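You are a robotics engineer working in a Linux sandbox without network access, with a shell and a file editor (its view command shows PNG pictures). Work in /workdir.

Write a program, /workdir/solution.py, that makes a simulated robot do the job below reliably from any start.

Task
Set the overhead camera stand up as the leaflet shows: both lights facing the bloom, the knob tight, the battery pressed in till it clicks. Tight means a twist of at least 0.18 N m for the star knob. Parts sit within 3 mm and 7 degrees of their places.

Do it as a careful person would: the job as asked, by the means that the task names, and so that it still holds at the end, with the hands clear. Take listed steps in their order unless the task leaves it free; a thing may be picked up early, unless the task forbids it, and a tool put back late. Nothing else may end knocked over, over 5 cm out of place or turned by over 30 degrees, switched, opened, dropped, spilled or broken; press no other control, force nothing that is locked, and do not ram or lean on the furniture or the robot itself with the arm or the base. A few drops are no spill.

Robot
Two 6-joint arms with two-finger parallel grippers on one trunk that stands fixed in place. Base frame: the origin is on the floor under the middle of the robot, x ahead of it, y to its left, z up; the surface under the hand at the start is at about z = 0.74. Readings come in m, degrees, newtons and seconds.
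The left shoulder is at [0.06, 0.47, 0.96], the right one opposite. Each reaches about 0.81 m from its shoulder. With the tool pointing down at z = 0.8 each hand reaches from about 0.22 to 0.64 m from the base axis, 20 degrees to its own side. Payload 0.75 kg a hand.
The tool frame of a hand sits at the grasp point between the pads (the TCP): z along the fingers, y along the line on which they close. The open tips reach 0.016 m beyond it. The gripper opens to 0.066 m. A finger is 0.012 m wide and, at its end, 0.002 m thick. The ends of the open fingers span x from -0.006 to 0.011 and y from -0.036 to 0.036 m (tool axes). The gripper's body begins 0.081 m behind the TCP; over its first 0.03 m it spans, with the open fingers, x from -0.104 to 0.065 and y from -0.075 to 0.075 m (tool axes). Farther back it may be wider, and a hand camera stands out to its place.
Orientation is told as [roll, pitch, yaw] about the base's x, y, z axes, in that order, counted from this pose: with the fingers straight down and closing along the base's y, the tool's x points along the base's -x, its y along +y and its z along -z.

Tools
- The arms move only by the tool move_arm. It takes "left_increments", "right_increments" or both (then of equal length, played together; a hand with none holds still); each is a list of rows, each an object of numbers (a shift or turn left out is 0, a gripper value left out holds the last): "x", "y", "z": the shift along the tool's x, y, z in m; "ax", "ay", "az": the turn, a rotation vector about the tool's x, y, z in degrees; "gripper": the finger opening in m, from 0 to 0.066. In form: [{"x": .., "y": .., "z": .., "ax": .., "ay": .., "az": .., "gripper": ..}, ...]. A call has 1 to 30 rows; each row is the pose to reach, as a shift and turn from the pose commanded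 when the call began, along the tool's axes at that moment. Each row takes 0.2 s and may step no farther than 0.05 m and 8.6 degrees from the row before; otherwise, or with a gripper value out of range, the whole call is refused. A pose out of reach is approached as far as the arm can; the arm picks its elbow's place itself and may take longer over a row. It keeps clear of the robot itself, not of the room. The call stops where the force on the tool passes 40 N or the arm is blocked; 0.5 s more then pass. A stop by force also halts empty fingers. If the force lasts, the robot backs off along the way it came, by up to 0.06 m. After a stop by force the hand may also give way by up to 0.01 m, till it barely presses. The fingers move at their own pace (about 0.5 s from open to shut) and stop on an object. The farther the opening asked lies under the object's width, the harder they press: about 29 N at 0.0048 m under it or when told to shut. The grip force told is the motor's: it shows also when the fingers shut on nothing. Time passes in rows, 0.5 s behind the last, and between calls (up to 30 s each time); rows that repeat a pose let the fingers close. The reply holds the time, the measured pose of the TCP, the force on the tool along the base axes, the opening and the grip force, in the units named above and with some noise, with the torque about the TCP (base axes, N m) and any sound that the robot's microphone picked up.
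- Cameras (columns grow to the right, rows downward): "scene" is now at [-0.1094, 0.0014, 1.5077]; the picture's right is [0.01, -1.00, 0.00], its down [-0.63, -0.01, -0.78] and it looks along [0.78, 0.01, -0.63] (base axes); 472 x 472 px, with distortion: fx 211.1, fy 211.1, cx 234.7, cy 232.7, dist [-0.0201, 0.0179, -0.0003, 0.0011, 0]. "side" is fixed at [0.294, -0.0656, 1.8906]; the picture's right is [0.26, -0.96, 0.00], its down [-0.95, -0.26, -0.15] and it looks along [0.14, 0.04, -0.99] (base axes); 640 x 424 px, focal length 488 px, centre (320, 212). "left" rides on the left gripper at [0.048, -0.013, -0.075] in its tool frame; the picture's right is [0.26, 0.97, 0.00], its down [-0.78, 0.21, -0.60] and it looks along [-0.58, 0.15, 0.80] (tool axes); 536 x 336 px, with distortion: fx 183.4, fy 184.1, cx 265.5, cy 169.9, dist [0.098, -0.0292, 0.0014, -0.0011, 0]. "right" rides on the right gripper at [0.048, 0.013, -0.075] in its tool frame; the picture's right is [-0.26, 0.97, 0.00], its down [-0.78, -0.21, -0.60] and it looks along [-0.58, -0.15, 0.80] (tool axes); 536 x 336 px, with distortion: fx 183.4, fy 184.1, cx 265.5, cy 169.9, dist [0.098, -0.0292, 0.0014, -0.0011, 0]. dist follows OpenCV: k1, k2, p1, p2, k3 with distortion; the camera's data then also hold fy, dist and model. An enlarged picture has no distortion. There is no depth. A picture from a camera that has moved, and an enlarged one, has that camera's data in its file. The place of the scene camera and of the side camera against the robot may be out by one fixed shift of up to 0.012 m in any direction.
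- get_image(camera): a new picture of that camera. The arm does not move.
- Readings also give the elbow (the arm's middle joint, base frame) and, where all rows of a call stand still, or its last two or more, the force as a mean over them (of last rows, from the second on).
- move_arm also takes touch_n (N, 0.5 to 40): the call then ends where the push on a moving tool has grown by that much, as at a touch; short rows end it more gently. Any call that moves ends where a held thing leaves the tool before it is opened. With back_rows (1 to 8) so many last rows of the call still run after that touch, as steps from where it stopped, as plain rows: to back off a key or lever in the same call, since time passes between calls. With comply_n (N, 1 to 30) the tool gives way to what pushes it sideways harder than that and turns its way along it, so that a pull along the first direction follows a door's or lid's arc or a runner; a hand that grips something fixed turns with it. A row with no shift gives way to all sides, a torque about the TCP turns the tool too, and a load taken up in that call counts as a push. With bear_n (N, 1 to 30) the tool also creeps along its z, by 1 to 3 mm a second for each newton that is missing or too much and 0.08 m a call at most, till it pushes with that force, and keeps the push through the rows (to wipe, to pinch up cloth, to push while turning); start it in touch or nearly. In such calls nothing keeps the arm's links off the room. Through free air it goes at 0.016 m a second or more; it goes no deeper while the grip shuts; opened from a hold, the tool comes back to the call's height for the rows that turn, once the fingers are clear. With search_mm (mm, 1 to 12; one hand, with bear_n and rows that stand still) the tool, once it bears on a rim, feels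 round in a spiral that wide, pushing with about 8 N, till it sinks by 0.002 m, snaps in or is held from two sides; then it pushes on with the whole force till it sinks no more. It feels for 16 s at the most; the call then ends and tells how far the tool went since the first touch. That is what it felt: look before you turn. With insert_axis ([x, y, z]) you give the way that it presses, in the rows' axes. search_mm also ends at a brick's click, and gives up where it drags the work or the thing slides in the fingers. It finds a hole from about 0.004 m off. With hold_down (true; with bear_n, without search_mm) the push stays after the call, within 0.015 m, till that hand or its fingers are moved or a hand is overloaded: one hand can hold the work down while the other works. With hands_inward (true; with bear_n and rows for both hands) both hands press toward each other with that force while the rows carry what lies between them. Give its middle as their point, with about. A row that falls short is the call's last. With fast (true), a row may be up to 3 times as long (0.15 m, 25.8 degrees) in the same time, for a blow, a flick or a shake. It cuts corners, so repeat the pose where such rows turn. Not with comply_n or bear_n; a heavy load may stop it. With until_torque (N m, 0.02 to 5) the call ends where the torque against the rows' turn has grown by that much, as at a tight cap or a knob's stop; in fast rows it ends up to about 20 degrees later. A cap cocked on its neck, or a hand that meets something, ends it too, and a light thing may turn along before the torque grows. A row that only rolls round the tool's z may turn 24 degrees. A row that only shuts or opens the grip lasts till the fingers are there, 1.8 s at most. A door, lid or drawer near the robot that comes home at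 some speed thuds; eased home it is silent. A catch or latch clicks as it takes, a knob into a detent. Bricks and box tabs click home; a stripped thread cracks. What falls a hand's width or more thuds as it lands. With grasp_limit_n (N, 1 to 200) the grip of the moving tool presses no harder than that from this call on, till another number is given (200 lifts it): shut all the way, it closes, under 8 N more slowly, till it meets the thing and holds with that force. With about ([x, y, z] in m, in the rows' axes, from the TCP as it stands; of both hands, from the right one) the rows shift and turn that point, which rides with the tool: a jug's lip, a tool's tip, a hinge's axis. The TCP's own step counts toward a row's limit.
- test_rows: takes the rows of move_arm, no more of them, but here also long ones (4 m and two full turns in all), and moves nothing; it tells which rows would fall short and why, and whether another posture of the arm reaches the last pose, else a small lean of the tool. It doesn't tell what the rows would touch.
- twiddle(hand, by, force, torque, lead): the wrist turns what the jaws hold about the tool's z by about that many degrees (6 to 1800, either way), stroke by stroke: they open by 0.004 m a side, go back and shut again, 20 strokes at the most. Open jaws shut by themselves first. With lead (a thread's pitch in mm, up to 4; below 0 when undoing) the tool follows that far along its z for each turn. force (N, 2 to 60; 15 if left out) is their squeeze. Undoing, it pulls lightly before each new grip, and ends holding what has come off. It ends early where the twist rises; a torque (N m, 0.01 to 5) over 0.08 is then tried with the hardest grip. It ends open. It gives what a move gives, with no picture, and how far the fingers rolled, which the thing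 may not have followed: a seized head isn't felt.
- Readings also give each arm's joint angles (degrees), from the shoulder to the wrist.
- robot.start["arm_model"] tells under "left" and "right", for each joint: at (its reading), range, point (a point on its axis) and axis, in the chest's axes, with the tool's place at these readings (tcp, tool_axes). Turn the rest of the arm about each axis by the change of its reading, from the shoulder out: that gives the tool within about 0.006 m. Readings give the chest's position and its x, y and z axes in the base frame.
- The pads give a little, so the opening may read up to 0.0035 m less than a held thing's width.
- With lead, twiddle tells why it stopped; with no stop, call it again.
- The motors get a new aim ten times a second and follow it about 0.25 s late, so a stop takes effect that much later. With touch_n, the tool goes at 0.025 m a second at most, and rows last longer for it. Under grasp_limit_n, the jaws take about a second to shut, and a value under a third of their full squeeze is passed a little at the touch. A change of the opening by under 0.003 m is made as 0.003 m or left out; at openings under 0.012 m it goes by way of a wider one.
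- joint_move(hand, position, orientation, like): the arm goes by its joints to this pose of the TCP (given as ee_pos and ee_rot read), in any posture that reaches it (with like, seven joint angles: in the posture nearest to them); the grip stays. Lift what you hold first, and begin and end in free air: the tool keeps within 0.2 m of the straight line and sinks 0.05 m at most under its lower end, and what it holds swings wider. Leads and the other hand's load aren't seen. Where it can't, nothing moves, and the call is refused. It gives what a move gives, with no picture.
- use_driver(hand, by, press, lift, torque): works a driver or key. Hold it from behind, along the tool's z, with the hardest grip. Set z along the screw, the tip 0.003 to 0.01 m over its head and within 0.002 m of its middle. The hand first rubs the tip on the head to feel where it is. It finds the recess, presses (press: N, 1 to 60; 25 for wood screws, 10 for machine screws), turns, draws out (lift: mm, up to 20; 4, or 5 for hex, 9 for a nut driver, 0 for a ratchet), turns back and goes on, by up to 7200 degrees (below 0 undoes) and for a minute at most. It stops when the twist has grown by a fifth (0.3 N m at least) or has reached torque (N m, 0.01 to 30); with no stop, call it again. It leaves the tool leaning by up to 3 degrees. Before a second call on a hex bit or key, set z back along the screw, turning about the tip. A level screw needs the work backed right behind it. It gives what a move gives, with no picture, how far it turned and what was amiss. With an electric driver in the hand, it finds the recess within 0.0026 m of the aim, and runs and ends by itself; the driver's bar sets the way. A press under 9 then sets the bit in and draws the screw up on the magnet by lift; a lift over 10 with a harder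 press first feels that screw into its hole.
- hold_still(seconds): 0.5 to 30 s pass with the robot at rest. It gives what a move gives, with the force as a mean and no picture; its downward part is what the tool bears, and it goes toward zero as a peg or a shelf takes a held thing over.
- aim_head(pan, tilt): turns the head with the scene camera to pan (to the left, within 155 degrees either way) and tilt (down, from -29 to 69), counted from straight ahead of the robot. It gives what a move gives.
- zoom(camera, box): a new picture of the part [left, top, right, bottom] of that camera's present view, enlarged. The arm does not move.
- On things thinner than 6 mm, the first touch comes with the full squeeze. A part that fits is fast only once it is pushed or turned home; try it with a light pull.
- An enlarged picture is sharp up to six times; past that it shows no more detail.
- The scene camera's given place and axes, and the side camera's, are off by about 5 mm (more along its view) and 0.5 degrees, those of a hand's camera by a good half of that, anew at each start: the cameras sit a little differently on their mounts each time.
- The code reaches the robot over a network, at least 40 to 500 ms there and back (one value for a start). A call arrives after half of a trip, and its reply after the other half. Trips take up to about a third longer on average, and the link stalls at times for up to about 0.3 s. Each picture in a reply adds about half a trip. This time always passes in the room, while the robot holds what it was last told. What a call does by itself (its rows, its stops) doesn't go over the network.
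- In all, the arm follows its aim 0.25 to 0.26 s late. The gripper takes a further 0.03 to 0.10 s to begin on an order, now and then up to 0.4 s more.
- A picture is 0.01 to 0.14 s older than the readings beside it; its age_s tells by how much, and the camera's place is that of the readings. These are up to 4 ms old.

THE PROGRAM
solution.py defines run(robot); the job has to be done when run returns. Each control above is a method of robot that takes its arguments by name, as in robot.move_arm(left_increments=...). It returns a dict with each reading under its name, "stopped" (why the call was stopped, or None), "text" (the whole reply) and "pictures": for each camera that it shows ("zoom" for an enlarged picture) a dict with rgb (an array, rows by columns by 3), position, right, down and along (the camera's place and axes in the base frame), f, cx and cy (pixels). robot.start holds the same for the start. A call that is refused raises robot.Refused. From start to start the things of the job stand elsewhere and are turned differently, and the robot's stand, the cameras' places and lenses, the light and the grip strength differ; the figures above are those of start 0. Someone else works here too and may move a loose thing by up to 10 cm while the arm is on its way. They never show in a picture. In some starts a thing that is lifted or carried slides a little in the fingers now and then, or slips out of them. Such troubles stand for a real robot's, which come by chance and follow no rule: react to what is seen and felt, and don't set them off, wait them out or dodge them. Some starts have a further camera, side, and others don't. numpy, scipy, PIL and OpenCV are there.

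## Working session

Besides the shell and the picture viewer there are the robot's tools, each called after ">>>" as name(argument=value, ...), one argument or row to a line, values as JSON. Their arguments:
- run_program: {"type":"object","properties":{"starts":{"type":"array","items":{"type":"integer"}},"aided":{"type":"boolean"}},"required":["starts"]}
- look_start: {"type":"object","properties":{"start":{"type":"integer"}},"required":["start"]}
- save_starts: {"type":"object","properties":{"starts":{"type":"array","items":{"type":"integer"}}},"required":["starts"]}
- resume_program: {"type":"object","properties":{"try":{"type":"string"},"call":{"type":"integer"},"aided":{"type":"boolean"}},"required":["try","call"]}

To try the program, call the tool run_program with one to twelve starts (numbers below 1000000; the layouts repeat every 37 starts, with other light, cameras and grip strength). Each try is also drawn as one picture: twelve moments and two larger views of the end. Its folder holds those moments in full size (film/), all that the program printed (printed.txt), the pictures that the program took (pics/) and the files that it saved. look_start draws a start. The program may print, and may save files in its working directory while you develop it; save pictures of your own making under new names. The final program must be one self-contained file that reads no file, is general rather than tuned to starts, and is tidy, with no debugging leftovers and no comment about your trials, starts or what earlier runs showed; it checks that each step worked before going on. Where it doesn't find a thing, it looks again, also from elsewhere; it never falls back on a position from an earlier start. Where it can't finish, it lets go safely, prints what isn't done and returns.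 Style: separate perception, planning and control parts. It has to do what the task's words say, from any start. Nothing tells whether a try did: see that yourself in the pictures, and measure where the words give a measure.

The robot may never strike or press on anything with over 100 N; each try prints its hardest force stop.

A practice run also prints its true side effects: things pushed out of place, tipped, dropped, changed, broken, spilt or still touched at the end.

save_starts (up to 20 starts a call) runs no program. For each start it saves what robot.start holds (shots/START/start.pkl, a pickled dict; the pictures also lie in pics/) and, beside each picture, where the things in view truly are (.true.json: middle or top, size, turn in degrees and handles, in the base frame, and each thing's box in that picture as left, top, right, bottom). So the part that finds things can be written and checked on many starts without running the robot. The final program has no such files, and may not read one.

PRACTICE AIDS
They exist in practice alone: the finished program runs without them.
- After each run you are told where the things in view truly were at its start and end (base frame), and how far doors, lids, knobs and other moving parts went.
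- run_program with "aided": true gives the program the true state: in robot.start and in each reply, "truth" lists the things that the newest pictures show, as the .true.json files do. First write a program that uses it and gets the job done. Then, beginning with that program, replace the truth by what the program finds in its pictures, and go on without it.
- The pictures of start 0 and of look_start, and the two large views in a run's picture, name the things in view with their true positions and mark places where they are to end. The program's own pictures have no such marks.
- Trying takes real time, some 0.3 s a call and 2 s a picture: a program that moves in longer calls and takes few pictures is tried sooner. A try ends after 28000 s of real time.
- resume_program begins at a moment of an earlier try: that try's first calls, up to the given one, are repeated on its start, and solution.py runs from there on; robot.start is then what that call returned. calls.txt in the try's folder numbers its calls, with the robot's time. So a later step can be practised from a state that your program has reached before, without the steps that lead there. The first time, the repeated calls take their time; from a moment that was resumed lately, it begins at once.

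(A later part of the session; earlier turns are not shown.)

```bash
cd /workdir; cat src/d_vision.py; 
```

```text
# ======================================================================================================================
# Perception: fitting shapes to the edges in pictures
# ======================================================================================================================

class Palette:
    """Tells the kit's colours apart by redness, blueness and brightness: logarithms, counted from the table's wood."""

    USUAL_WOOD = np.array([0.17, -0.35, 4.9], np.float32)
    SOFTNESS = (0.06, 0.06, 0.2)
    RANGES = {'wood': ((-0.12, 0.2), (-0.22, 0.16), (-1.2, 0.8)),
              'plate': ((-0.33, -0.07), (0.2, 0.48), (-0.8, 1.0)),
              'white': ((-0.33, -0.04), (0.16, 0.48), (-0.65, 1.5)),
              'hollow': ((-0.33, -0.02), (0.12, 0.48), (-3, 0.1)),
              'steel': ((-0.33, 0.0), (0.12, 0.5), (-1.0, 1.5)),
              'dark': ((-0.36, 0.12), (0.05, 0.5), (-5, -0.45)),
              'blue': ((-3, -0.33), (0.42, 3), (-3, 1.5)),
              'teal': ((-3, -0.4), (-0.3, 0.38), (-3, 1.5)),
              'red': ((0.55, 3), (-0.32, 0.6), (-4, 1.5)),
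              'petal': ((0.5, 3), (-3, -0.14), (-4, 1.5)),
              'brass': ((-0.2, 0.58), (-3, -0.42), (-2, 1.5)),
              'led': ((-0.25, 0.3), (-3, -0.12), (-1.0, 1.5))}

    def __init__(self, rgb):
        red, green, blue = cv2.split(np.log(cv2.GaussianBlur(rgb.astype(np.float32), (0, 0), 1) + 8))
        tones = np.dstack([red - green, blue - green, green])
        sample = tones[::5, ::5].reshape(-1, 3)
        wooden = sample[(np.abs(sample - self.USUAL_WOOD) < (0.15, 0.2, 1.0)).all(1)]
        self.tones = tones - np.median(np.vstack([wooden, np.tile(self.USUAL_WOOD, (200, 1))]), axis=0)
        self.layers = {}

    def __getitem__(self, colour):
        """How much each pixel looks like that colour, from 0 to 1."""
        if colour not in self.layers:
            layer = np.ones(self.tones.shape[:2], np.float32)
            for tone, (low, high), soft in zip(cv2.split(self.tones), self.RANGES[colour], self.SOFTNESS):
                layer *= ramp(np.minimum(tone - low, high - tone), -soft, soft)
            self.layers[colour] = layer
        return self.layers[colour]


class View:
    """An undistorted picture and the pose of the camera that took it."""

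    def __init__(self, rgb, f, cx, cy, pose):
        self.rgb, self.f, self.centre, self.pose = rgb, f, np.array([cx, cy]) - 0.5, pose
        self.size = np.array(rgb.shape[1::-1])
        self.smooth = cv2.GaussianBlur(np.sqrt(rgb.astype(np.float32) + 12) * 16, (0, 0), 0.8)
        self.blockers = []      # (shape, pose) pairs, in the camera's frame, of the robot's parts that are in view
        self.doubt = 1.0        # how far its pose may be off, in multiples of the usual

    @classmethod
    def of(cls, picture):
        axes = np.stack([picture['right'], picture['down'], picture['along']], 1)
        pose = frame(Rotation.from_matrix(axes).as_matrix(), picture['position'])
        return cls(picture['rgb'], picture['f'], picture['cx'], picture['cy'], pose)

    @property
    def eye(self):
        return self.pose[:3, 3]

    def palette(self):
        return Palette(self.rgb)

    def local(self, points):
        return (points - self.eye) @ self.pose[:3, :3]

    def project(self, points):
        p = self.local(points)
        return self.centre + self.f * p[..., :2] / np.maximum(p[..., 2:], 1e-3)

    def ray(self, pixels):
        flat = (np.asarray(pixels, float) - self.centre) / self.f
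        return np.concatenate([flat, np.ones_like(flat[..., :1])], -1) @ self.pose[:3, :3].T

    def on_level(self, pixels, z):
        ray = self.ray(pixels)
        return self.eye + ray * ((z - self.eye[2]) / np.minimum(ray[..., 2], -1e-6))[..., None]

    def inside(self, pixels, margin=0):
        return ((pixels >= margin) & (pixels <= self.size - 1 - margin)).all(-1)

    def hidden(self, points, others):
        """Which points are covered by the (shape, pose) pairs in others or by what rides with the camera."""
        return hidden_by(self._with_blockers(others), self.eye, points)

    def silhouette(self, others):
        """Which pixels show one of the (shape, pose) pairs or what rides with the camera."""
        mask = np.zeros(self.rgb.shape[:2], np.uint8)
        for shape, pose in self._with_blockers(others):
            for solid in shape.solids:
                corners = apply(pose, solid.corners)
                corners = corners[self.local(corners)[:, 2] > 0.01]
                if len(corners) > 2:
                    cv2.fillConvexPoly(mask, cv2.convexHull(self.project(corners).round().astype(np.int32)), 1)
        return mask > 0

    def _with_blockers(self, others):
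        return list(others) + [(shape, self.pose @ pose) for shape, pose in self.blockers]


def mosaic(tiles):
    """One view out of enlargements that were taken from the same place."""
    f = tiles[0].f
    corners = np.array([(corner - tile.centre) * f / tile.f for tile in tiles for corner in (0, tile.size - 1)])
    centre, size = -corners.min(0), np.ptp(corners, axis=0).astype(int)
    total = np.zeros((size[1], size[0], 4), np.float32)
    for tile in tiles:
        scale = f / tile.f
        weight = np.outer(*(np.bartlett(n + 2)[1:-1] ** 2 for n in tile.size[::-1]))[..., None]
        layers = np.dstack([tile.rgb * weight, weight]).astype(np.float32)
        total += cv2.warpAffine(layers, np.c_[scale * np.eye(2), centre - scale * tile.centre], tuple(size.tolist()))
    rgb = total[..., :3] / np.maximum(total[..., 3:], 1e-20)
    return View(rgb.round().astype(np.uint8), f, *(centre + 0.5), tiles[0].pose)


class EdgeMatch:
    """The visible edges of a shape in one view, each with the steps in colour found across it within some reach."""

    def __init__(self, view, shape, pose, others, reach):
        self.view = view
        points, tangents = shape.edges(apply(inv(pose), view.eye))
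        world = apply(pose, points)
        pixels = view.project(world)
        along = view.project(world + tangents @ pose[:3, :3].T * 1e-4) - pixels
        depth = view.local(world)[:, 2]
        keep = view.inside(pixels, 3) & (depth > 0.02) & (norm(along, axis=1) * depth > 0.25e-4 * view.f)
        keep[keep] = ~view.hidden(world[keep], [(shape, pose)] + list(others))
        self.points, self.pixels, along = points[keep], pixels[keep], unit(along[keep])
        self.across = along @ [[0, 1], [-1, 0]]
        self.steps, self.strengths = np.zeros((2, len(self.points), 1))
        if len(self.points):
            self._search(along, int(np.ceil(reach)))

    def _search(self, along, reach, candidates=4):
        places = np.arange(-reach - 2, reach + 3)
        profile = 0
        for side in (-2, 0, 2):
            grid = (self.pixels + side * along)[:, None] + places[:, None] * self.across[:, None]
            profile = profile + cv2.remap(self.view.smooth, grid.astype(np.float32), None, cv2.INTER_LINEAR,
                                          borderMode=cv2.BORDER_REPLICATE) / 3
        change = (profile[:, 2:] - profile[:, :-2]) / 2
        grey = change.mean(2)
        slope = np.sqrt(grey ** 2 + 3 * ((change - grey[..., None]) ** 2).sum(2))
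        left, mid, right = slope[:, :-2], slope[:, 1:-1], slope[:, 2:]
        peaks = np.where((mid > left) & (mid >= right), mid, 0)
        fine = places[2:-2] + np.clip((right - left) / (2 * np.maximum(2 * mid - left - right, 1e-6)), -0.5, 0.5)
        best = np.argsort(-peaks, axis=1)[:, :candidates]
        self.steps = np.take_along_axis(fine, best, 1)
        self.strengths = np.clip((np.take_along_axis(peaks, best, 1) - 1.2) / 5, 0, 1)

    def residuals(self, pose, width):
        """Distances in pixels to the likeliest step for each edge point, and how far each is to be trusted."""
        now = ((self.view.project(apply(pose, self.points)) - self.pixels) * self.across).sum(1)
        errors = self.steps - now[:, None]
        trust = self.strengths * np.exp(-0.5 * (errors / width) ** 2)
        best = trust.argmax(1)[:, None]
        return np.take_along_axis(errors, best, 1)[:, 0], np.take_along_axis(trust, best, 1)[:, 0]

    def jacobian(self, pose, pivot):
        """How the edge points move across their edges as the shape is shifted, and turned about the pivot."""
        world = apply(pose, self.points)
        p = self.view.local(world)
        gradient = np.c_[self.across, -(self.across * p[:, :2]).sum(1) / p[:, 2]] * self.view.f / p[:, 2:]
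        gradient = gradient @ self.view.pose[:3, :3].T
        return np.c_[gradient, np.cross(world - pivot, gradient)]


def spread(shift, turn):
    """The information matrix of a pose known to within these standard deviations."""
    return np.diag(1 / np.r_[np.broadcast_to(shift, 3), np.broadcast_to(turn, 3)] ** 2)


def shifted_to(information, lever):
    """The information on a pose, restated for turns about a point that lies off the old pivot by minus the lever."""
    change = np.eye(6)
    change[:3, 3:] = np.cross(lever, np.eye(3))
    return change.T @ information @ change


@dataclass
class Fit:
    """A shape at a pose. Before fitting, information tells how well that is known; after it, what the edges told."""
    shape: Shape
    pose: np.ndarray
    information: np.ndarray = field(default_factory=lambda: spread(20 * MM, 20 * DEG))
    support: float = 0.0        # the share of its visible edges that were found
    count: int = 0


def guess(thing, shift, turn, about=None, axes=np.eye(3)):
    """A thing at its present pose, which may be off by so much along the axes and about a point, by default its middle."""
    change = block_diag(axes, axes)
    lever = (thing.middle if about is None else about) - thing.pose[:3, 3]
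    return Fit(thing.shape, thing.pose, shifted_to(change @ spread(shift, turn) @ change.T, lever))


def fit_edges(views, guesses, others=(), widths=(6, 3, 1.5), focus=None):
    """Pulls shapes onto the edges in the views, each of which may shift by its doubt; edges near a focus count most."""
    views, poses, count = [copy.copy(view) for view in views], [entry.pose for entry in guesses], len(guesses)
    pivot = apply(poses[0], guesses[0].shape.middle) if focus is None else focus
    priors = [entry.information for entry in guesses]
    priors += [spread(1.2 * MM, 0.3 * DEG) / (view.doubt ** 2 + 1e-6) for view in views]
    prior, drift = block_diag(*priors), np.zeros((len(priors), 6))
    for width in widths:
        bodies = [(entry.shape, pose) for entry, pose in zip(guesses, poses)]
        matches = [(i, count + j, EdgeMatch(view, *body, bodies[:i] + bodies[i + 1:] + list(others), 2.5 * width))
                   for i, body in enumerate(bodies) for j, view in enumerate(views)]
        matches = [entry for entry in matches if len(entry[2].points)]
        for _ in range(4):
            information, pull, trusts = np.zeros_like(prior), -prior @ drift.ravel(), [[] for _ in guesses]
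            for i, j, match in matches:
                errors, trust = match.residuals(poses[i], width)
                trusts[i].extend(trust)
                if focus is not None:
                    trust = trust / (1 + (norm(apply(poses[i], match.points) - focus, axis=1) / 0.04) ** 2)
                J = np.hstack([match.jacobian(poses[i], poses[i][:3, 3]), -match.jacobian(poses[i], pivot)])
                weighted, index = J.T * trust / (1 + width) ** 2, np.r_[6 * i:6 * i + 6, 6 * j:6 * j + 6]
                information[np.ix_(index, index)] += weighted @ J
                pull[index] += weighted @ errors
            steps = np.linalg.solve(information + prior, pull).reshape(-1, 6)
            drift += steps
            poses = [nudged(pose, step) for pose, step in zip(poses, steps)]
            for view, step in zip(views, steps[count:]):
                view.pose = frame(rot(step[3:]), pivot + step[:3]) @ moved(view.pose, -pivot)
    return [Fit(entry.shape, pose, information[6 * i:6 * i + 6, 6 * i:6 * i + 6], sum(trust) / max(len(trust), 1), len(trust))
            for i, (entry, pose, trust) in enumerate(zip(guesses, poses, trusts))]


def caught(view, shape, pose, reach=9 * DEG):
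    """The view, turned about its eye so that a shape falls on the strongest edges within reach of where it should be."""
    slopes = [cv2.Sobel(view.smooth, -1, *axis) / 8 for axis in ((1, 0), (0, 1))]
    layers = np.array([cv2.GaussianBlur(np.minimum(norm(slopes[0] * np.cos(a) + slopes[1] * np.sin(a), axis=2), 10)
                                        .astype(np.float32), (0, 0), 2) for a in np.arange(8) * np.pi / 8])
    layers = np.pad(layers - layers.mean(0), ((0, 0), (1, 1), (1, 1)))
    steps = np.arange(-reach * view.f, reach * view.f, 3)
    shifts, found = np.array(list(itertools.product(steps, steps))), []
    for roll in np.arange(-6, 7, 2) * DEG:
        trial = copy.copy(view)
        trial.pose = frame(rot(roll * unit(pose[:3, 3] - view.eye)) @ view.pose[:3, :3], view.eye)
        match = EdgeMatch(trial, shape, pose, (), 1)
        if len(match.points):
            layer = np.round(np.arctan2(match.across[:, 1], match.across[:, 0]) * 8 / np.pi).astype(int) % 8
            pixels = np.clip(match.pixels + shifts[:, None] + 1.5, 0, view.size + 1).astype(int)
            scores = layers[layer, pixels[..., 1], pixels[..., 0]].mean(1)
            middle = match.pixels.mean(0)
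            turn = swing(trial.ray(middle + shifts[scores.argmax()]), trial.ray(middle))
            trial.pose = frame(turn @ trial.pose[:3, :3], view.eye)
            found.append((scores.max(), trial))
    return max(found, key=lambda entry: entry[0], default=(0, view))[1]
```

```bash
cd /workdir; cat src/e_search.py; 
```

```text
# ======================================================================================================================
# Perception: finding the table, the slabs on it and the loose parts
# ======================================================================================================================

class Overhead:
    """A layer of a view as seen from straight above, on a grid that can be turned about its middle."""

    CELL, HALF, MIDDLE = 4 * MM, 230, np.array([0.45, 0.0])

    def __init__(self, view, layer, z=TABLE):
        cells = np.stack(np.meshgrid(*[np.arange(2 * self.HALF + 1)] * 2, indexing='ij'), -1)
        pixels = view.project(np.dstack([self.places(cells), np.full(cells.shape[:2], z)]))
        self.grid = cv2.remap(cv2.GaussianBlur(layer, (0, 0), 1.5), pixels.astype(np.float32), None, cv2.INTER_LINEAR,
                              borderMode=cv2.BORDER_REPLICATE)

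    def places(self, cells, turn=0.0):
        return self.MIDDLE + (np.asarray(cells) - self.HALF) * self.CELL @ rz(turn)[:2, :2].T

    def cells(self, places):
        return np.clip(np.round((places[..., :2] - self.MIDDLE) / self.CELL).astype(int) + self.HALF, 0, 2 * self.HALF)

    def turned(self, turn):
        matrix = cv2.getRotationMatrix2D((self.HALF, self.HALF), -turn / DEG, 1)
        return cv2.warpAffine(self.grid, matrix, self.grid.shape, borderMode=cv2.BORDER_REPLICATE)

    def rises(self, turn, axis):
        """Where the layer steps up (1) or down (-1) along an axis of the turned grid."""
        grid = self.turned(turn)
        return np.clip((np.roll(grid, -1, axis) - np.roll(grid, 1, axis)) / 0.2, -1, 1)

    def rectangles(self, size, count):
        """The poses of the rectangles of that size whose outlines stand out best."""
        length, width = np.round(np.array(size) / self.CELL / 2).astype(int)
        found = []
        for turn in np.arange(0, 180, 2) * DEG:
            ends, sides = cv2.blur(self.rises(turn, 0), (2 * width + 1, 1)), cv2.blur(self.rises(turn, 1), (1, 2 * length + 1))
            score = np.roll(ends, length, 0) - np.roll(ends, -length, 0) + np.roll(sides, width, 1) - np.roll(sides, -width, 1)
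            for _ in range(2):
                cell = np.unravel_index(score.argmax(), score.shape)
                found.append((score[cell], frame(rz(turn), [*self.places(cell, turn), TABLE])))
                cv2.circle(score, (int(cell[1]), int(cell[0])), int(width), 0, -1)
        poses = []
        for _, pose in sorted(found, key=lambda entry: -entry[0]):
            if all(norm(offset(pose, other)[:3]) > 0.02 or abs(wrap(heading(pose) - heading(other), np.pi)) > 0.3 for other in poses):
                poses.append(pose)
                if len(poses) == count:
                    break
        return poses


def disc(radius):
    return cv2.getStructuringElement(cv2.MORPH_ELLIPSE, (2 * int(radius) + 1,) * 2)


def bulk(layer, radius):
    """Those areas of a layer that are wider than any loose part."""
    small = cv2.resize(layer, None, fx=8 / radius, fy=8 / radius, interpolation=cv2.INTER_AREA)
    small = cv2.morphologyEx(cv2.morphologyEx(small, cv2.MORPH_CLOSE, disc(3)), cv2.MORPH_OPEN, disc(8))
    return cv2.resize(cv2.dilate(small, disc(3)), layer.shape[::-1])


class Bench:
    """What is known of the table and of all that stands on it."""

    def __init__(self):
        self.slabs = {name: Thing(name) for name in SLABS}
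        self.parts = [Thing(name) for name, _, _ in LEAFLET]
        self.steps = [Step(name, self[parent], place) for name, parent, place in LEAFLET]
        self.front = self.wall = self.leaflet = self.bare = None

    def __getitem__(self, name):
        return self.slabs.get(name) or next(part for part in self.parts if part.name == name)

    def things(self, but=()):
        return [thing for thing in [*self.slabs.values(), *self.parts] if thing.pose is not None and thing not in but]

    def bodies(self, but=()):
        return [(thing.shape, thing.pose) for thing in self.things(but)]

    def riders(self, thing):
        """All the parts that are fitted on a thing."""
        return [rider for part in self.parts if part.parent is thing for rider in [part, *self.riders(part)]]

    def shift(self, thing, pose):
        """Moves a thing together with all that is fitted on it."""
        for rider in self.riders(thing):
            rider.pose = pose @ inv(thing.pose) @ rider.pose
        thing.pose = pose

    def ground(self, points, margin=0.0):
        """The height of the table, or of the slab on it, under each point."""
        heights = np.full(points.shape[:-1], TABLE)
        for slab in self.slabs.values():
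            if slab.pose is not None:
                top = slab.shape.solids[0].corners.max(0) + (margin, margin, 0)
                local = (points[..., :2] - slab.pose[:2, 3]) @ slab.pose[:2, :2]
                heights[(np.abs(local[..., 0]) < top[0]) & (np.abs(local[..., 1]) < top[1])] = TABLE + top[2]
        return heights

    def heights(self, shape, poses):
        """How far a shape is above the ground at each of the poses."""
        points = apply_all(poses, shape.outline)
        return (points[..., 2] - self.ground(points, -2 * MM)).min(1)

    def inside(self, points):
        """How far the points lie from the table's front edge and from the wall."""
        return np.minimum(points[..., 0] - self.front, points[..., 1] - self.wall)

    def holders(self, name):
        return [self.slabs[board].pose @ place for board, place in HOLDERS.get(name, ()) if self.slabs[board].pose is not None]

    def clutter(self, but):
        """Points on the table, in plan, that nothing should be put on: parts, rims, holes, cloths."""
        points = [apply(thing.pose, thing.shape.edge_points if thing.name in BOARDS else thing.shape.cloud) for thing in self.things(but)]
        points += [pose[None, :3, 3] for name in HOLDERS for pose in self.holders(name)]
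        covered = self.bare.places(np.argwhere(cv2.morphologyEx((self.bare.grid < 0.5).astype(np.uint8), cv2.MORPH_OPEN, disc(6))))
        return np.vstack([np.vstack(points)[:, :2], covered[self.ground(covered) == TABLE][::3]])

    def foreign(self, view):
        """Which pixels show something off the table, or the leaflet."""
        pixels = np.stack(np.meshgrid(*(np.arange(0, n, 8) for n in view.size)), -1) + 3.5
        points = view.on_level(pixels, TABLE)
        off = (self.inside(points) < 0.004) | (points[..., 1] > 0.66) | (points[..., 0] > 0.95)
        off = np.kron(off, np.ones((8, 8), bool))[:view.size[1], :view.size[0]]
        return off | view.silhouette([(self.leaflet, np.eye(4))] if self.leaflet else [])


def find_table(view, bench):
    """Finds the table's front edge, the wall at its right, the bare wood and the leaflet."""
    palette = view.palette
    bench.bare = Overhead(view, palette['wood'])
    places = bench.bare.places(np.stack(np.indices(bench.bare.grid.shape), -1))
    x, y = places[:, 0, 0], places[0, :, 1]
    rises = Overhead(view, palette['wood'] * (palette.tones[..., 2] + 1.5)).rises(0, 0)[:, np.abs(y) < 0.45]
    rises = np.percentile(rises, (30, 45, 60), axis=1).mean(0) * (x > 0.1) * (x < 0.34)
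    bench.front = x[rises >= 0.7 * rises.max()][-1]
    wooden = cv2.blur(bench.bare.grid, (3, 3))[(x > bench.front + 0.05) & (x < 0.95)] > 0.5
    bench.wall = np.median(y[wooden.argmax(1)])
    paper = (Overhead(view, palette['white']).grid > 0.5) & (bench.inside(places) > 0.03) & (y < 0.6)
    paper = (paper & (bench.ground(np.dstack([places, paper]), 0.02) == TABLE)).astype(np.uint8)
    paper = cv2.morphologyEx(cv2.morphologyEx(paper, cv2.MORPH_OPEN, disc(1)), cv2.MORPH_CLOSE, disc(2))
    outlines = cv2.findContours(paper, cv2.RETR_EXTERNAL, cv2.CHAIN_APPROX_SIMPLE)[0]
    sheet = places[cv2.morphologyEx(cv2.drawContours(paper, outlines, -1, 1, -1), cv2.MORPH_OPEN, disc(12)) > 0]
    if len(sheet):
        foot = cv2.convexHull((sheet[sheet[:, 0] < sheet[:, 0].min() + 0.15] / MM).astype(np.float32))
        bench.leaflet = Shape(30).prism(cv2.approxPolyDP(foot, 5, True)[:, 0], TABLE / MM + np.array([0, 270]), 'white').finish(100)


def flat(pose):
    return frame(rz(heading(pose)), [*pose[:2, 3], TABLE])


ON_TABLE = spread((15 * MM, 15 * MM, 0.3 * MM), (0.4 * DEG, 0.4 * DEG, 6 * DEG))


def find_slabs(view, bench):
    """Finds the base, which is greyer than all around it, and the two boards, which are lighter; says if it found all."""
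    palette = view.palette
    view = copy.copy(view)
    view.doubt = 0
    taken = []
    for name in SLABS:
        shape = KINDS[name].shape
        top = shape.solids[0].corners.max(0)
        layer = 0.4 * palette['plate'] if name == 'base' else palette.tones[..., 2] * palette['wood']
        poses = [pose for pose in Overhead(view, layer, TABLE + top[2]).rectangles(2 * top[:2], 6) if 0.2 < pose[0, 3] < 0.7]
        for pose in poses:
            for half_turn in (0, np.pi):
                fit, = fit_edges([view], [Fit(shape, pose @ frame(rz(half_turn)), ON_TABLE)], widths=(5, 2.5, 1.5))
                taken.append((fit.support, name, flat(fit.pose)))
    found = {}
    for support, name, pose in sorted(taken, key=lambda entry: -entry[0]):
        if name not in found and support > 0.35 and all(norm(pose[:2, 3] - other[:2, 3]) > 0.17 for other in found.values()):
            found[name] = pose
    for name, pose in found.items():
        if bench[name].pose is None or not bench[name].kind.same(pose, bench[name].pose, 2.5 * MM, 1 * DEG):
            bench.shift(bench[name], pose)
    return len(found) == len(SLABS)


class Evidence:
    """How well poses of one shape agree with the colours in some views; what other things explain counts for nothing."""

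    PIXEL = 1.2 * MM
    FAINT = ('steel', 'mirror', 'stalk')

    def __init__(self, views, thing, near, bench):
        self.shape, self.views, self.bench, self.layers = thing.shape, views, bench, []
        self.colours, self.index = np.unique(thing.shape.skin_colours, return_inverse=True)
        others = bench.bodies([thing, *bench.slabs.values()]) + [(SOCKETS, bench['base'].pose)]
        for view in views:
            pixel = norm(near - view.eye) / view.f
            known = view.silhouette(others) | bench.foreign(view)
            layers = [np.where(known, -0.1, self._layer(view, colour, pixel)).astype(np.float32) for colour in self.colours]
            size = tuple(np.maximum(view.size * min(pixel / self.PIXEL, 1), 8).astype(int).tolist())
            layers = [cv2.resize(layer, size, interpolation=cv2.INTER_AREA) for layer in layers]
            self.layers.append(np.pad(layers, ((0, 0), (1, 1), (1, 1)), constant_values=-0.1))

    def _layer(self, view, colour, pixel):
        palette, base = view.palette, self.bench['base']
        layer = palette['steel' if colour in self.FAINT else colour]
        if colour == 'led':
            dots = ramp(cv2.morphologyEx(palette.tones[..., 1], cv2.MORPH_BLACKHAT, disc(3.5 * MM / pixel)), 0.1, 0.2)
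            layer = cv2.morphologyEx((layer * dots).astype(np.float32), cv2.MORPH_CLOSE, disc(3.5 * MM / pixel))
            return 2 * cv2.dilate(layer, disc(1.5 * MM / pixel)) - 1
        if colour in ('blue', 'brass'):
            layer = layer * (1 - 0.8 * bulk(layer, 0.036 / pixel))
        if colour in self.FAINT + ('white', 'dark'):
            plate = view.silhouette([(base.shape, base.pose)])
            if plate.any():
                contrast = palette.tones[..., 2] - np.median(palette.tones[..., 2][plate])
                layer = layer * np.where(plate, ramp(-contrast if colour == 'dark' else contrast, 0.25, 0.55), 1)
        return {'steel': 2 * layer - 0.6, 'mirror': 0.5 * layer - 0.05, 'stalk': 0 * layer}.get(colour, 2 * layer - 1)

    def scores(self, poses, stride=1):
        """About 1 where the whole shape lies on its own colours, and about -1 where none of it does."""
        shape, total = self.shape, 0
        normals, index = shape.skin_normals[::stride], self.index[::stride]
        points = apply_all(poses, shape.skin[::stride])
        below = np.maximum(TABLE + BOARD_HEIGHT - 2 * MM - points[..., 2:], 0)
        for view, layers in zip(self.views, self.layers):
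            sight = view.eye - apply_all(poses, shape.middle[None])
            towards = unit((sight @ poses[:, :3, :3])[:, 0])
            weights = np.maximum(towards @ normals.T, 0) * shape.exposure[(towards @ SIGHT_LINES.T).argmax(1), ::stride]
            low = (below[..., 0] > 0) & (weights > 0)
            weights[low] *= self.bench.ground((points + below * sight / sight[..., 2:])[low]) < TABLE + BOARD_HEIGHT
            size = np.array(layers.shape[:0:-1]) - 2
            pixels = np.clip((view.project(points) + 0.5) * (size / view.size) + 1, 0, size + 1).astype(int)
            total = total + (weights * layers[index, pixels[..., 1], pixels[..., 0]]).sum(1)
        return total * 4 / len(index) / len(self.views)

    def merit(self, kind, fit):
        """How well both the colours and the edges bear out a fit; above 0 for a likely one."""
        shown = np.sqrt(min(fit.count / len(self.views) / (0.4 * len(self.shape.edge_points)), 1))
        return self.scores(fit.pose[None])[0] + kind.crispness * (fit.support * shown - 0.4)

    def peaks(self, count):
        """The pixels of the first view around which the shape's colours are thickest, and the shape's point for them."""
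        shares = np.bincount(self.index) * np.where(np.isin(self.colours, self.FAINT), 1e-3, 1)
        layer = cv2.GaussianBlur(np.maximum(self.layers[0][shares > 0.25 * shares.max()].max(0), 0), (0, 0), 5)
        peaks = []
        while len(peaks) < count and layer.max() > 0.1:
            row, column = np.unravel_index(layer.argmax(), layer.shape)
            peaks.append((column - 0.5, row - 0.5))
            cv2.circle(layer, (int(column), int(row)), int(max(0.4 * self.shape.radius, 0.02) / self.PIXEL), 0, -1)
        heart = np.average(self.shape.skin, 0, (shares > 0.25 * shares.max())[self.index])
        return np.reshape(peaks, (-1, 2)) * self.views[0].size / (np.array(layer.shape[::-1]) - 2), heart


def climb(score, poses, pivot, shifts, turns, rounds, children, finest):
    """Improves each of the poses by ever smaller random steps, turning it about a pivot given in its own frame."""
    random = np.random.default_rng(0)
    poses, best = score(poses)
    for scale in np.geomspace(1, finest, rounds):
        trials = np.repeat(poses, children, axis=0)
        steps = random.normal(size=(len(trials), 6)) * np.r_[shifts, turns] * scale * (random.random((len(trials), 6)) < 0.6)
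        rotations = Rotation.from_rotvec(steps[:, 3:]).as_matrix() @ trials[:, :3, :3]
        trials, scores = score(frames(rotations, (trials[:, :3, :3] - rotations) @ pivot + trials[:, :3, 3] + steps[:, :3]))
        winners = scores.reshape(-1, children).argmax(1) + np.arange(len(poses)) * children
        better = scores[winners] > best
        poses[better], best[better] = trials[winners[better]], scores[winners[better]]
    return poses, best


def find_part(views, thing, bench, near=None, within=0.06):
    """Searches the views for a part, anywhere or near a point; gives the best fit and its score, or None and 0."""
    kind, shape, eye = thing.kind, thing.shape, views[0].eye
    evidence = Evidence(views, thing, np.array([0.45, 0, TABLE]) if near is None else near, bench)
    pixels, heart = evidence.peaks(7 if near is None else 3)
    seeds, holders = views[0].on_level(pixels, TABLE + 0.012), bench.holders(thing.name)
    if near is not None:
        seeds = np.vstack([near, seeds[norm(seeds - near, axis=1) < within + norm(heart - shape.middle)]])
        holders = [pose for pose in holders if norm(apply(pose, shape.middle) - near) < within]
    rests = np.array([twin[:3, :3].T @ rest for rest in kind.rests for twin in kind.twins()])

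    def lowered(poses):
        """The poses moved along the line of sight till they lie on the ground."""
        for _ in range(2):
            sight = apply_all(poses, shape.middle[None])[:, 0] - eye
            poses = moved(poses, sight * (-bench.heights(shape, poses) / sight[:, 2])[:, None])
        return poses

    def score(poses):
        poses = lowered(poses) if len(views) == 1 else poses
        level = np.arccos(np.clip((poses[:, 2, :3] @ rests.T).max(1), -1, 1))
        height = bench.heights(shape, poses)
        odd = 0.15 * np.minimum(level, 0.8) + 3 * np.minimum(np.abs(height), 0.05) + 20 * np.maximum(-height - 3 * MM, 0)
        return poses, evidence.scores(poses, 3) - odd

    starts = []
    for seed, rest in itertools.product(seeds, kind.lies):
        rotations = np.array([rz(turn) @ swing(rest, EZ) for turn in np.arange(36) * np.pi / 18])
        poses = lowered(frames(rotations, seed - rotations @ heart))
        starts += list(poses[evidence.scores(poses, 3).reshape(4, 9).argmax(1) + 9 * np.arange(4)])
    candidates = []
    if starts:
        reach = max(0.25 * shape.radius, 7 * MM)
        poses, scores = climb(score, np.array(starts), heart, (reach, reach, 0.7 * reach), (0.25, 0.25, 0.3), 6, 16, 0.4)
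        poses, scores = climb(score, poses[np.argsort(-scores)[:20]], heart, (reach / 2,) * 3, (0.25, 0.25, 0.25), 16, 20, 0.1)
        for pose in poses[np.argsort(-scores)]:
            if len(candidates) < 5 and not any(thing.kind.same(pose, other.pose, 3 * MM, 15 * DEG) for other in candidates):
                candidates.append(Fit(shape, pose, shifted_to(spread((5 * MM, 5 * MM, 2 * MM), 8 * DEG), pose[:3, :3] @ shape.middle)))
    loose = len(candidates)
    holders = sorted(holders, key=lambda pose: -evidence.scores(pose[None])[0])[:4]
    candidates += [Fit(shape, pose, spread(1.5 * MM, (1.5 * DEG, 1.5 * DEG, 8 * DEG))) for pose in holders]
    best = (None, 0)
    for i, candidate in enumerate(candidates):
        fit, = fit_edges(views, [candidate], bench.bodies([thing]), (3, 1.5) if len(views) == 1 else (7, 4, 2))
        merit = evidence.merit(kind, fit) + 0.25 * (i >= loose) - 0.1 * ramp((rests @ fit.pose[2, :3]).max(), 0, -1)
        if merit > best[1]:
            best = (fit, merit)
    return best


SEARCH_ORDER = ('boom', 'plinth', 'bloom', 'knob', 'column', 'counterweight', 'camera', 'battery', 'light', 'microphone')


def find_parts(view, bench, parts):
    """Searches a view of the whole table for the parts, the plainest first; those that do not show get no pose."""
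    for part in parts:
        part.pose, part.examined = None, False
    for part in sorted(parts, key=lambda part: SEARCH_ORDER.index(part.name)):
        fit, merit = find_part([view], part, bench)
        part.pose = fit.pose if merit > 0.1 else None
```

```bash
cd /workdir; cat src/f_arm_model.py src/h_control.py 
```

```text
# ======================================================================================================================
# The robot's model: kinematics and calibration
# ======================================================================================================================

HANDS = ('left', 'right')
DOWNWARD = np.diag([-1.0, 1.0, -1.0])
OPEN = 0.066
FINGERTIP = np.array([3, 0, 16]) * MM
UPPER_ARM = Shape(25).lofted([(40, (-35, 35), (-50, 50)), (330, (-35, 90), (-50, 50))]).finish(60)
FOREARM = Shape(25).lofted([(-32, (-35, 270), (-42, 42)), (38, (-35, 270), (-42, 42))]).finish(60)


def other_hand(hand):
    return HANDS[1 - HANDS.index(hand)]


@functools.lru_cache
def hand_shape(gap_mm, fingers_only=False):
    """The gripper in the tool's frame, with some room to spare around everything but the fingers."""
    shape = Shape(4)
    for side in (-1, 1):
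        sections = ((16, (-3, 9), (0, 2)), (-40, (-23, 22), (6.5, 24)), (-57, (-29, 27), (8.5, 27)), (-72, (-24, 18), (8.5, 27)))
        shape.lofted([(z, xs, side * (np.array(ys) + gap_mm / 2)) for z, xs, ys in sections])
    if not fingers_only:
        shape.spacing = 10 * MM
        shape.lofted([(z, (-36, 29), (-79, 79)) for z in (-68, -104)])
        shape.lofted([(z, (-40, 36), (-36, 36)) for z in (-104, -225)])
        shape.lofted([(z, xs, (-27, 27)) for z, xs in ((-63, (48, 54)), (-77, (25, 69)), (-92, (25, 56)))])
        shape.lofted([(z, xs, (-25, 25)) for z, xs in ((-88, (-101, -95)), (-108, (-108, -36)), (-124, (-113, -36)),
                                                       (-140, (-80, -36)))])
    return shape.finish(120)


def hand_with(gap, fingers_only=False):
    return hand_shape(int(round(np.clip(gap, 0, OPEN) / MM)), fingers_only)


class Chain:
    """One arm's kinematics. Joint angles are radians about z, y, y, x, y, x; the wrist is always kept bent one way."""

    UPPER, LOWER, HAND = np.array([0.06, 0, 0.3]), 0.3, 0.2
    TOOL_AXES = np.array([[0.0, 0, 1], [0, 1, 0], [-1, 0, 0]])
    LOW = np.array([-165, -95, 22, -168, 14, -168]) * DEG
    HIGH = np.array([165, 66, 145, 168, 120, 168]) * DEG

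    def __init__(self, start, hand):
        model, chest = start['arm_model'][hand], np.array(start['chest position'])
        self.shoulder = chest + model['point'][1]
        self.signs = np.array([-1, 1, 1, -1, 1, -1]) if model['axis'][0][2] < 0 else np.ones(6)
        tool = frame(Rotation.from_matrix(np.array(model['tool_axes']).T).as_matrix(), chest + model['tcp'])
        self.told_mount = inv(tool) @ View.of(start['pictures'][hand]).pose
        self.adjust(np.zeros(17))

    def adjust(self, errors):
        """Takes on six joint offsets, a nudge of the camera on its mount, and a shift and tilt of the whole arm."""
        self.offsets = errors[:6].copy()
        self.mount = self.told_mount @ nudged(np.eye(4), errors[6:12])
        self.stand = frame(rot([*errors[15:17], 0]), self.shoulder + errors[12:15]) @ frame(p=-self.shoulder)

    def links(self, q):
        """The elbow, the wrist, the forearm's axes and the tool's pose at the given angles."""
        upper = rz(q[0]) @ ry(q[1])
        elbow = self.shoulder + upper @ self.UPPER
        fore = upper @ ry(q[2] - np.pi / 2) @ rx(q[3])
        wrist = elbow + self.LOWER * fore[:, 0]
        hand = fore @ ry(q[4]) @ rx(q[5])
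        return elbow, wrist, fore, frame(hand @ self.TOOL_AXES, wrist + self.HAND * hand[:, 0])

    def told(self, q):
        """The tool's pose as the robot reckons it."""
        return self.links(q)[3]

    def tool(self, q):
        """The tool's true pose."""
        return self.stand @ self.links(q + self.offsets)[3]

    def camera(self, q):
        return self.tool(q) @ self.mount

    def jacobian(self, q):
        elbow, wrist, fore, tool = self.links(q)
        side = rz(q[0])[:, 1]
        axes = np.array([EZ, side, side, fore[:, 0], fore[:, 1], tool[:3, 2]])
        points = np.array([self.shoulder, self.shoulder, elbow, wrist, wrist, wrist])
        return np.vstack([np.cross(axes, tool[:3, 3] - points).T, axes.T])

    def solve_all(self, poses, slack=0.0):
        """The joint readings that truly put the tool at each of the poses; NaN where there are none."""
        poses = inv(self.stand) @ poses
        x, y, z = (poses[:, :3, 3] - self.HAND * poses[:, :3, 2] - self.shoulder).T
        upper, distance = norm(self.UPPER), np.sqrt(x * x + y * y + z * z)
        bend = (upper ** 2 + self.LOWER ** 2 - distance ** 2) / (2 * upper * self.LOWER)
        lift = (upper ** 2 + distance ** 2 - self.LOWER ** 2) / (2 * upper * distance)
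        crook = np.arctan2(self.UPPER[0], self.UPPER[2])
        waist = np.arctan2(y, x)
        shoulder = np.arctan2(np.hypot(x, y), z) - np.arccos(np.clip(lift, -1, 1)) - crook
        elbow = np.pi - np.arccos(np.clip(bend, -1, 1)) + crook
        slope = shoulder + elbow - np.pi / 2
        ahead = np.stack([np.cos(waist) * np.cos(slope), np.sin(waist) * np.cos(slope), -np.sin(slope)], 1)
        side = np.stack([-np.sin(waist), np.cos(waist), 0 * waist], 1)
        W = np.stack([ahead, side, np.cross(ahead, side)], 1) @ poses[:, :3, :3] @ self.TOOL_AXES.T
        q = np.stack([waist, shoulder, elbow, np.arctan2(W[:, 1, 0], -W[:, 2, 0]), np.arccos(np.clip(W[:, 0, 0], -1, 1)),
                      np.arctan2(W[:, 0, 1], W[:, 0, 2])], 1) - self.offsets
        q[(bend <= -1) | ~self.allows(q, slack)] = np.nan
        return q

    def solve(self, pose, slack=0.0):
        q = self.solve_all(pose[None], slack)[0]
        return None if np.isnan(q[0]) else q

    def allows(self, q, slack=0.0):
        """Whether the joints are in their ranges, and the bracket on the gripper stays off the forearm."""
        bent = q[..., 4] + 42 * DEG * ramp(-np.cos(q[..., 5]), 0.3, 0.9) > 142 * DEG + slack
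        return (q > self.LOW - slack).all(-1) & (q < self.HIGH + slack).all(-1) & ~bent

    def strain(self, q):
        """A cost that grows as joints near their limits, and is endless where there are no angles."""
        slack = np.minimum(q - self.LOW, self.HIGH - q)
        cost = (ramp(slack, np.array([10, 10, 28, 20, 20, 20]) * DEG, 0) ** 2).sum(-1) + 0.1 * (q[..., [3, 5]] ** 2).sum(-1) / 4
        return np.where(np.isnan(cost), np.inf, cost)

    def bodies(self, q, gap):
        """The hand and the forearm as (shape, pose) pairs."""
        elbow, _, fore, tool = self.links(q + self.offsets)
        return [(hand_with(gap), self.stand @ tool), (FOREARM, self.stand @ frame(fore, elbow))]

    def upper_arm(self, q):
        return UPPER_ARM, frame(rz(q[0]) @ ry(q[1]), self.shoulder)

    def sharpened(self, q, told):
        """Joint angles that agree with the noisy joint readings and with the much steadier reading of the tool."""
        weights = 1 / np.repeat([0.1 * MM, 0.06 * DEG], 3) ** 2
        for _ in range(2):
            J = self.jacobian(q)
            q = q + np.linalg.solve(J.T * weights @ J + np.eye(6) / (0.15 * DEG) ** 2,
                                    J.T * weights @ offset(self.told(q), told))
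        return q


class Calibration:
    """Finds the errors of both arms and of the scene camera from sightings of the slabs, which lie flat on the table."""

    ARM = np.r_[np.array([2, 2, 2, 4, 3, 3]) * DEG, [1.5 * MM] * 3, [0.2 * DEG] * 3, np.array([5, 3, 3]) * MM, [0.4 * DEG] * 2]
    SPREADS = np.r_[ARM, ARM, [8 * MM] * 3, [0.6 * DEG] * 3, [0.05, 0.05, 0.2] * 3]
    FIELDS = dict(zip((*HANDS, 'scene', *SLABS), np.split(np.arange(49), [17, 34, 40, 43, 46])))

    def __init__(self, chains, bench):
        self.chains, self.bench, self.sightings = chains, bench, []
        self.first_guesses = {name: bench[name].pose for name in SLABS}
        self.values = np.zeros(len(self.SPREADS))
        self._hand_out()

    @property
    def scene_error(self):
        return self.values[self.FIELDS['scene']]

    def add(self, camera, source, slab, view, fit):
        """Takes in one sighting; its source is the arm's joint angles, or the told pose of the scene camera."""
        lever = np.eye(6)
        lever[:3, 3:] = np.cross(fit.pose[:3, 3] - view.eye, np.eye(3))
        doubt = 2 * inv(fit.information + spread(0.05, 0.5)) + lever @ inv(spread(0.3 * MM, 0.08 * DEG)) @ lever.T
        self.sightings.append((camera, source, slab, inv(view.pose) @ fit.pose, np.linalg.cholesky(inv(doubt)).T))
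        for _ in range(3):
            information, pull = np.diag(self.SPREADS ** -2.0), -self.values / self.SPREADS ** 2
            for sighting in self.sightings:
                index = np.r_[self.FIELDS[sighting[0]], self.FIELDS[sighting[2]]]
                error = self._error(self.values, *sighting)
                J = np.array([self._error(self.values + step, *sighting) - error for step in 1e-6 * np.eye(49)[index]]) / 1e-6
                weight = 1 / (1 + (error ** 2).mean() / 4)
                information[np.ix_(index, index)] += weight * J @ J.T
                pull[index] -= weight * J @ error
            self.values += np.linalg.solve(information, pull)
        self._hand_out()

    def agreeing(self, camera):
        """How many of a camera's sightings agree with the outcome."""
        return sum((self._error(self.values, *sighting) ** 2).mean() < 6 for sighting in self.sightings if sighting[0] == camera)

    def _slab(self, values, name):
        x, y, turn = values[self.FIELDS[name]]
        return nudged(self.first_guesses[name], np.array([x, y, 0, 0, 0, turn]))

    def _error(self, values, camera, source, slab, seen, whitening):
        if camera in HANDS:
            self.chains[camera].adjust(values[self.FIELDS[camera]])
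            pose = self.chains[camera].camera(source)
        else:
            pose = nudged(source, values[self.FIELDS[camera]])
        return whitening @ offset(self._slab(values, slab), pose @ seen)

    def _hand_out(self):
        for hand, chain in self.chains.items():
            chain.adjust(self.values[self.FIELDS[hand]])
        for name in SLABS:
            self.bench[name].pose = self._slab(self.values, name)


# ======================================================================================================================
# Control: moving the soft, sticky arms accurately
# ======================================================================================================================

ROW_SHIFT, ROW_TURN, ROWS = 0.045, 7.5 * DEG, 30


class Arm:
    """Drives one arm along joint paths. Each joint trails its command by its friction; the commands allow for that."""

    def __init__(self, robot, hand):
        self.robot, self.hand = robot, hand
        self.chain = Chain(robot.start, hand)
        self.load = self.held = None    # the part in the fingers, and its pose in the tool's frame
        self.opening, self.grip_limit = OPEN, 200
        self.trim = np.zeros((2, 6))
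        self._read(robot.start)
        self.aim = self.q

    @property
    def pose(self):
        return self.chain.tool(self.q)

    @property
    def rest(self):
        """The joint angles at which the arm is out of everything's way."""
        return self.chain.solve(frame(DOWNWARD, [0.25, 1.12 * self.chain.shoulder[1], 1.15]))

    def bodies(self, q=None, gap=None):
        """The hand, the forearm and the load as (shape, pose) pairs, as they are now or at other joint angles."""
        bodies = self.chain.bodies(self.q if q is None else q, self.gap if gap is None else gap)
        return bodies + [(self.load.shape, bodies[0][1] @ self.held)] if self.load else bodies

    def carry(self, part):
        """Notes that a part, at the pose it has now, moves with the hand; None if nothing does."""
        self.load, self.held = part, part and inv(self.pose) @ part.pose

    def locate(self, q, told):
        """Takes the arm's place from rough joint angles and the tool's pose as the robot tells it."""
        self.q = self.chain.sharpened(q, told)
        if self.load:
            self.load.pose = self.pose @ self.held

    def _read(self, reply):
        axes = Rotation.from_euler('xyz', reply[f'{self.hand}_ee_rot'], degrees=True).as_matrix() @ DOWNWARD
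        angles = np.delete(reply[f'{self.hand}_joint angles'], 2) * DEG * self.chain.signs
        self.locate(angles, frame(axes, reply[f'{self.hand}_ee_pos']))
        self.gap, self.torque, self.reply = reply[f'{self.hand}_finger_gap'], np.array(reply[f'{self.hand}_torque']), reply

    def _lags(self, q):
        """Where the joints come to rest against their commands after rising (row 0) and after falling (row 1)."""
        reach = norm((self.chain.links(q)[1] - self.chain.shoulder)[:2])
        return np.array([[-0.16, 1.43 * reach - 0.41, -0.05, -0.2, -0.18, -0.22],
                         [0.15, 4.96 * reach + 0.16, 0.77, 0.24, 0.24, 0.22]]) * DEG + self.trim

    def _call(self, steps, **options):
        """Makes one call with rows given as poses in the commanded tool frame; gives why it was stopped, if it was."""
        rows = [dict(zip(('x', 'y', 'z', 'ax', 'ay', 'az', 'gripper'), np.r_[step[:3, 3], rotvec(step) / DEG, self.opening].tolist()))
                for step in steps]
        return self._move(rows, **options)

    def _move(self, rows, **options):
        self._read(self.robot.move_arm(**{f'{self.hand}_increments': rows}, **options))
        reply = self.reply
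        if reply['stopped'] or 'bear_n' in options:
            self.aim = self.q
            self.sync()
            self.reply = reply
        if reply['stopped'] and not options:
            raise Setback(f'the {self.hand} arm {reply["stopped"]}')
        return reply['stopped']

    def _send(self, aims, **options):
        """Sends joint commands as rows, with rows put in wherever a step would be too long; says if all were done."""
        commands, last = [], self.aim
        for aim in aims:
            step = offset(self.chain.told(last), self.chain.told(aim))
            pieces = int(max(norm(step[:3]) / ROW_SHIFT, norm(step[3:]) / ROW_TURN)) + 1
            commands += [last + (aim - last) * (i + 1) / pieces for i in range(pieces)]
            last = aim
        for first in range(0, len(commands), ROWS):
            batch, back = commands[first:first + ROWS], inv(self.chain.told(self.aim))
            self.aim = batch[-1]
            if self._call([back @ self.chain.told(aim) for aim in batch], **options):
                return False
        return True

    def sync(self):
        """Gives the arm a known command, which holds it where it is without pressing on anything."""
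        aim = self.q - self._lags(self.q).mean(0)
        pose = self.chain.told(aim)
        turns = Rotation.from_matrix(pose[:3, :3] @ DOWNWARD).as_euler('xyz', degrees=True)
        try:
            self._read(self.robot.joint_move(hand=self.hand, position=pose[:3, 3].tolist(), orientation=turns.tolist(),
                                             like=np.insert(aim * self.chain.signs / DEG, 2, 0).tolist()))
            self.aim = aim
        except self.robot.Refused:
            pass

    def relax(self):
        """Takes back whatever push the command holds."""
        self._send([self.q - self._lags(self.q).mean(0)] * 2)

    def follow(self, path, learn=True, **options):
        """Goes through the joint angles of the path, one row each, and says whether it got through unstopped."""
        aims, aim, last, before, sense = [], self.aim, self.q, self.q, np.zeros(6)
        for q in path:
            moving = np.abs(q - last) > 0.03 * DEG
            sense = np.where(moving, np.sign(q - last), sense)
            aim = np.where(moving, q - np.where(sense > 0, *self._lags(q)), aim)
            last = np.where(moving, q, last)
            aims.append(aim)
        if not self._send(aims + aims[-1:], **options):
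            return False
        for j in np.flatnonzero(sense) if learn else ():
            stuck = abs(self.q[j] - before[j]) < 0.03 * DEG
            self.trim[int(sense[j] < 0), j] += np.clip((self.q[j] - last[j]) * (1 if stuck else 0.5), -0.3 * DEG, 0.3 * DEG)
        return True

    def glide(self, corners, speed=1.0):
        """Moves along straight joint-space legs through the corners, easing in and out."""
        corners = np.array([self.q] + list(corners))
        fine = np.vstack([np.linspace(a, b, 12, endpoint=False) for a, b in zip(corners, corners[1:])] + [corners[-1:]])
        poses = [self.chain.told(q) for q in fine]
        steps = [offset(a, b) for a, b in zip(poses, poses[1:])]
        costs = [max(norm(s[:3]) / 0.036, norm(s[3:]) / (6 * DEG), np.abs(dq).max() / (8 * DEG)) + 1e-6
                 for s, dq in zip(steps, np.diff(fine, axis=0))]
        along = np.r_[0, np.cumsum(costs)] / speed
        count = int(along[-1]) + 3
        weights = np.minimum(np.minimum(np.arange(1, count + 1), np.arange(count, 0, -1)), 3)
        marks = np.cumsum(weights) / weights.sum() * along[-1]
        self.follow(np.stack([np.interp(marks, along, fine[:, j]) for j in range(6)], 1))

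    def trace(self, poses, **options):
        """Moves the tool through the poses, one row each."""
        path = self.chain.solve_all(np.array(poses), 8 * DEG)
        if not np.abs(np.diff(np.vstack([self.q, path]), axis=0)).max() < 25 * DEG:
            raise Setback(f'the {self.hand} hand cannot reach its goal')
        return self.follow(path, **options)

    def straight(self, pose, pace=0.01, **options):
        """Moves the tool to a pose along a straight line, by about pace a row."""
        step = offset(self.pose, pose)
        count = int(max(norm(step[:3]) / pace, norm(step[3:]) / (3 * DEG))) + 1
        return self.trace([nudged(self.pose, step * (i + 1) / count) for i in range(count)], **options)

    def settle(self, pose, point, within, tries=5):
        """Corrects the arm till a point that rides with the tool is at its place; its height matters less."""
        for _ in range(tries):
            error = (apply(pose, point) - apply(self.pose, point)) * (1, 1, 0.5)
            if norm(error) < within and norm(offset(self.pose, pose)[3:]) < 0.7 * DEG:
                break
            self.straight(pose, pace=3 * MM)

    def roll(self, turn, pace, **options):
        """Turns the tool about its own axis; gives why that was stopped, if it was."""
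        count = int(abs(turn) / pace) + 1
        self.aim = self.aim + turn * np.eye(6)[5]
        return self._move([{'az': turn / DEG * (i + 1) / count} for i in range(count)], **options)

    def feel(self, direction, force, width):
        """Lets the robot feel round for a hole while it presses along the direction."""
        self._call([np.eye(4)] * 3, bear_n=force, search_mm=width / MM, insert_axis=(direction @ self.pose[:3, :3]).tolist())

    def grip(self, opening, limit=200):
        """Opens or shuts the fingers, pressing with the limit at most."""
        self.opening = float(np.clip(opening, 0, OPEN))
        options = {} if limit == self.grip_limit else {'grasp_limit_n': limit}
        self.grip_limit = limit
        self._send([self.aim] * (3 if limit == 200 else 8), **options)
```

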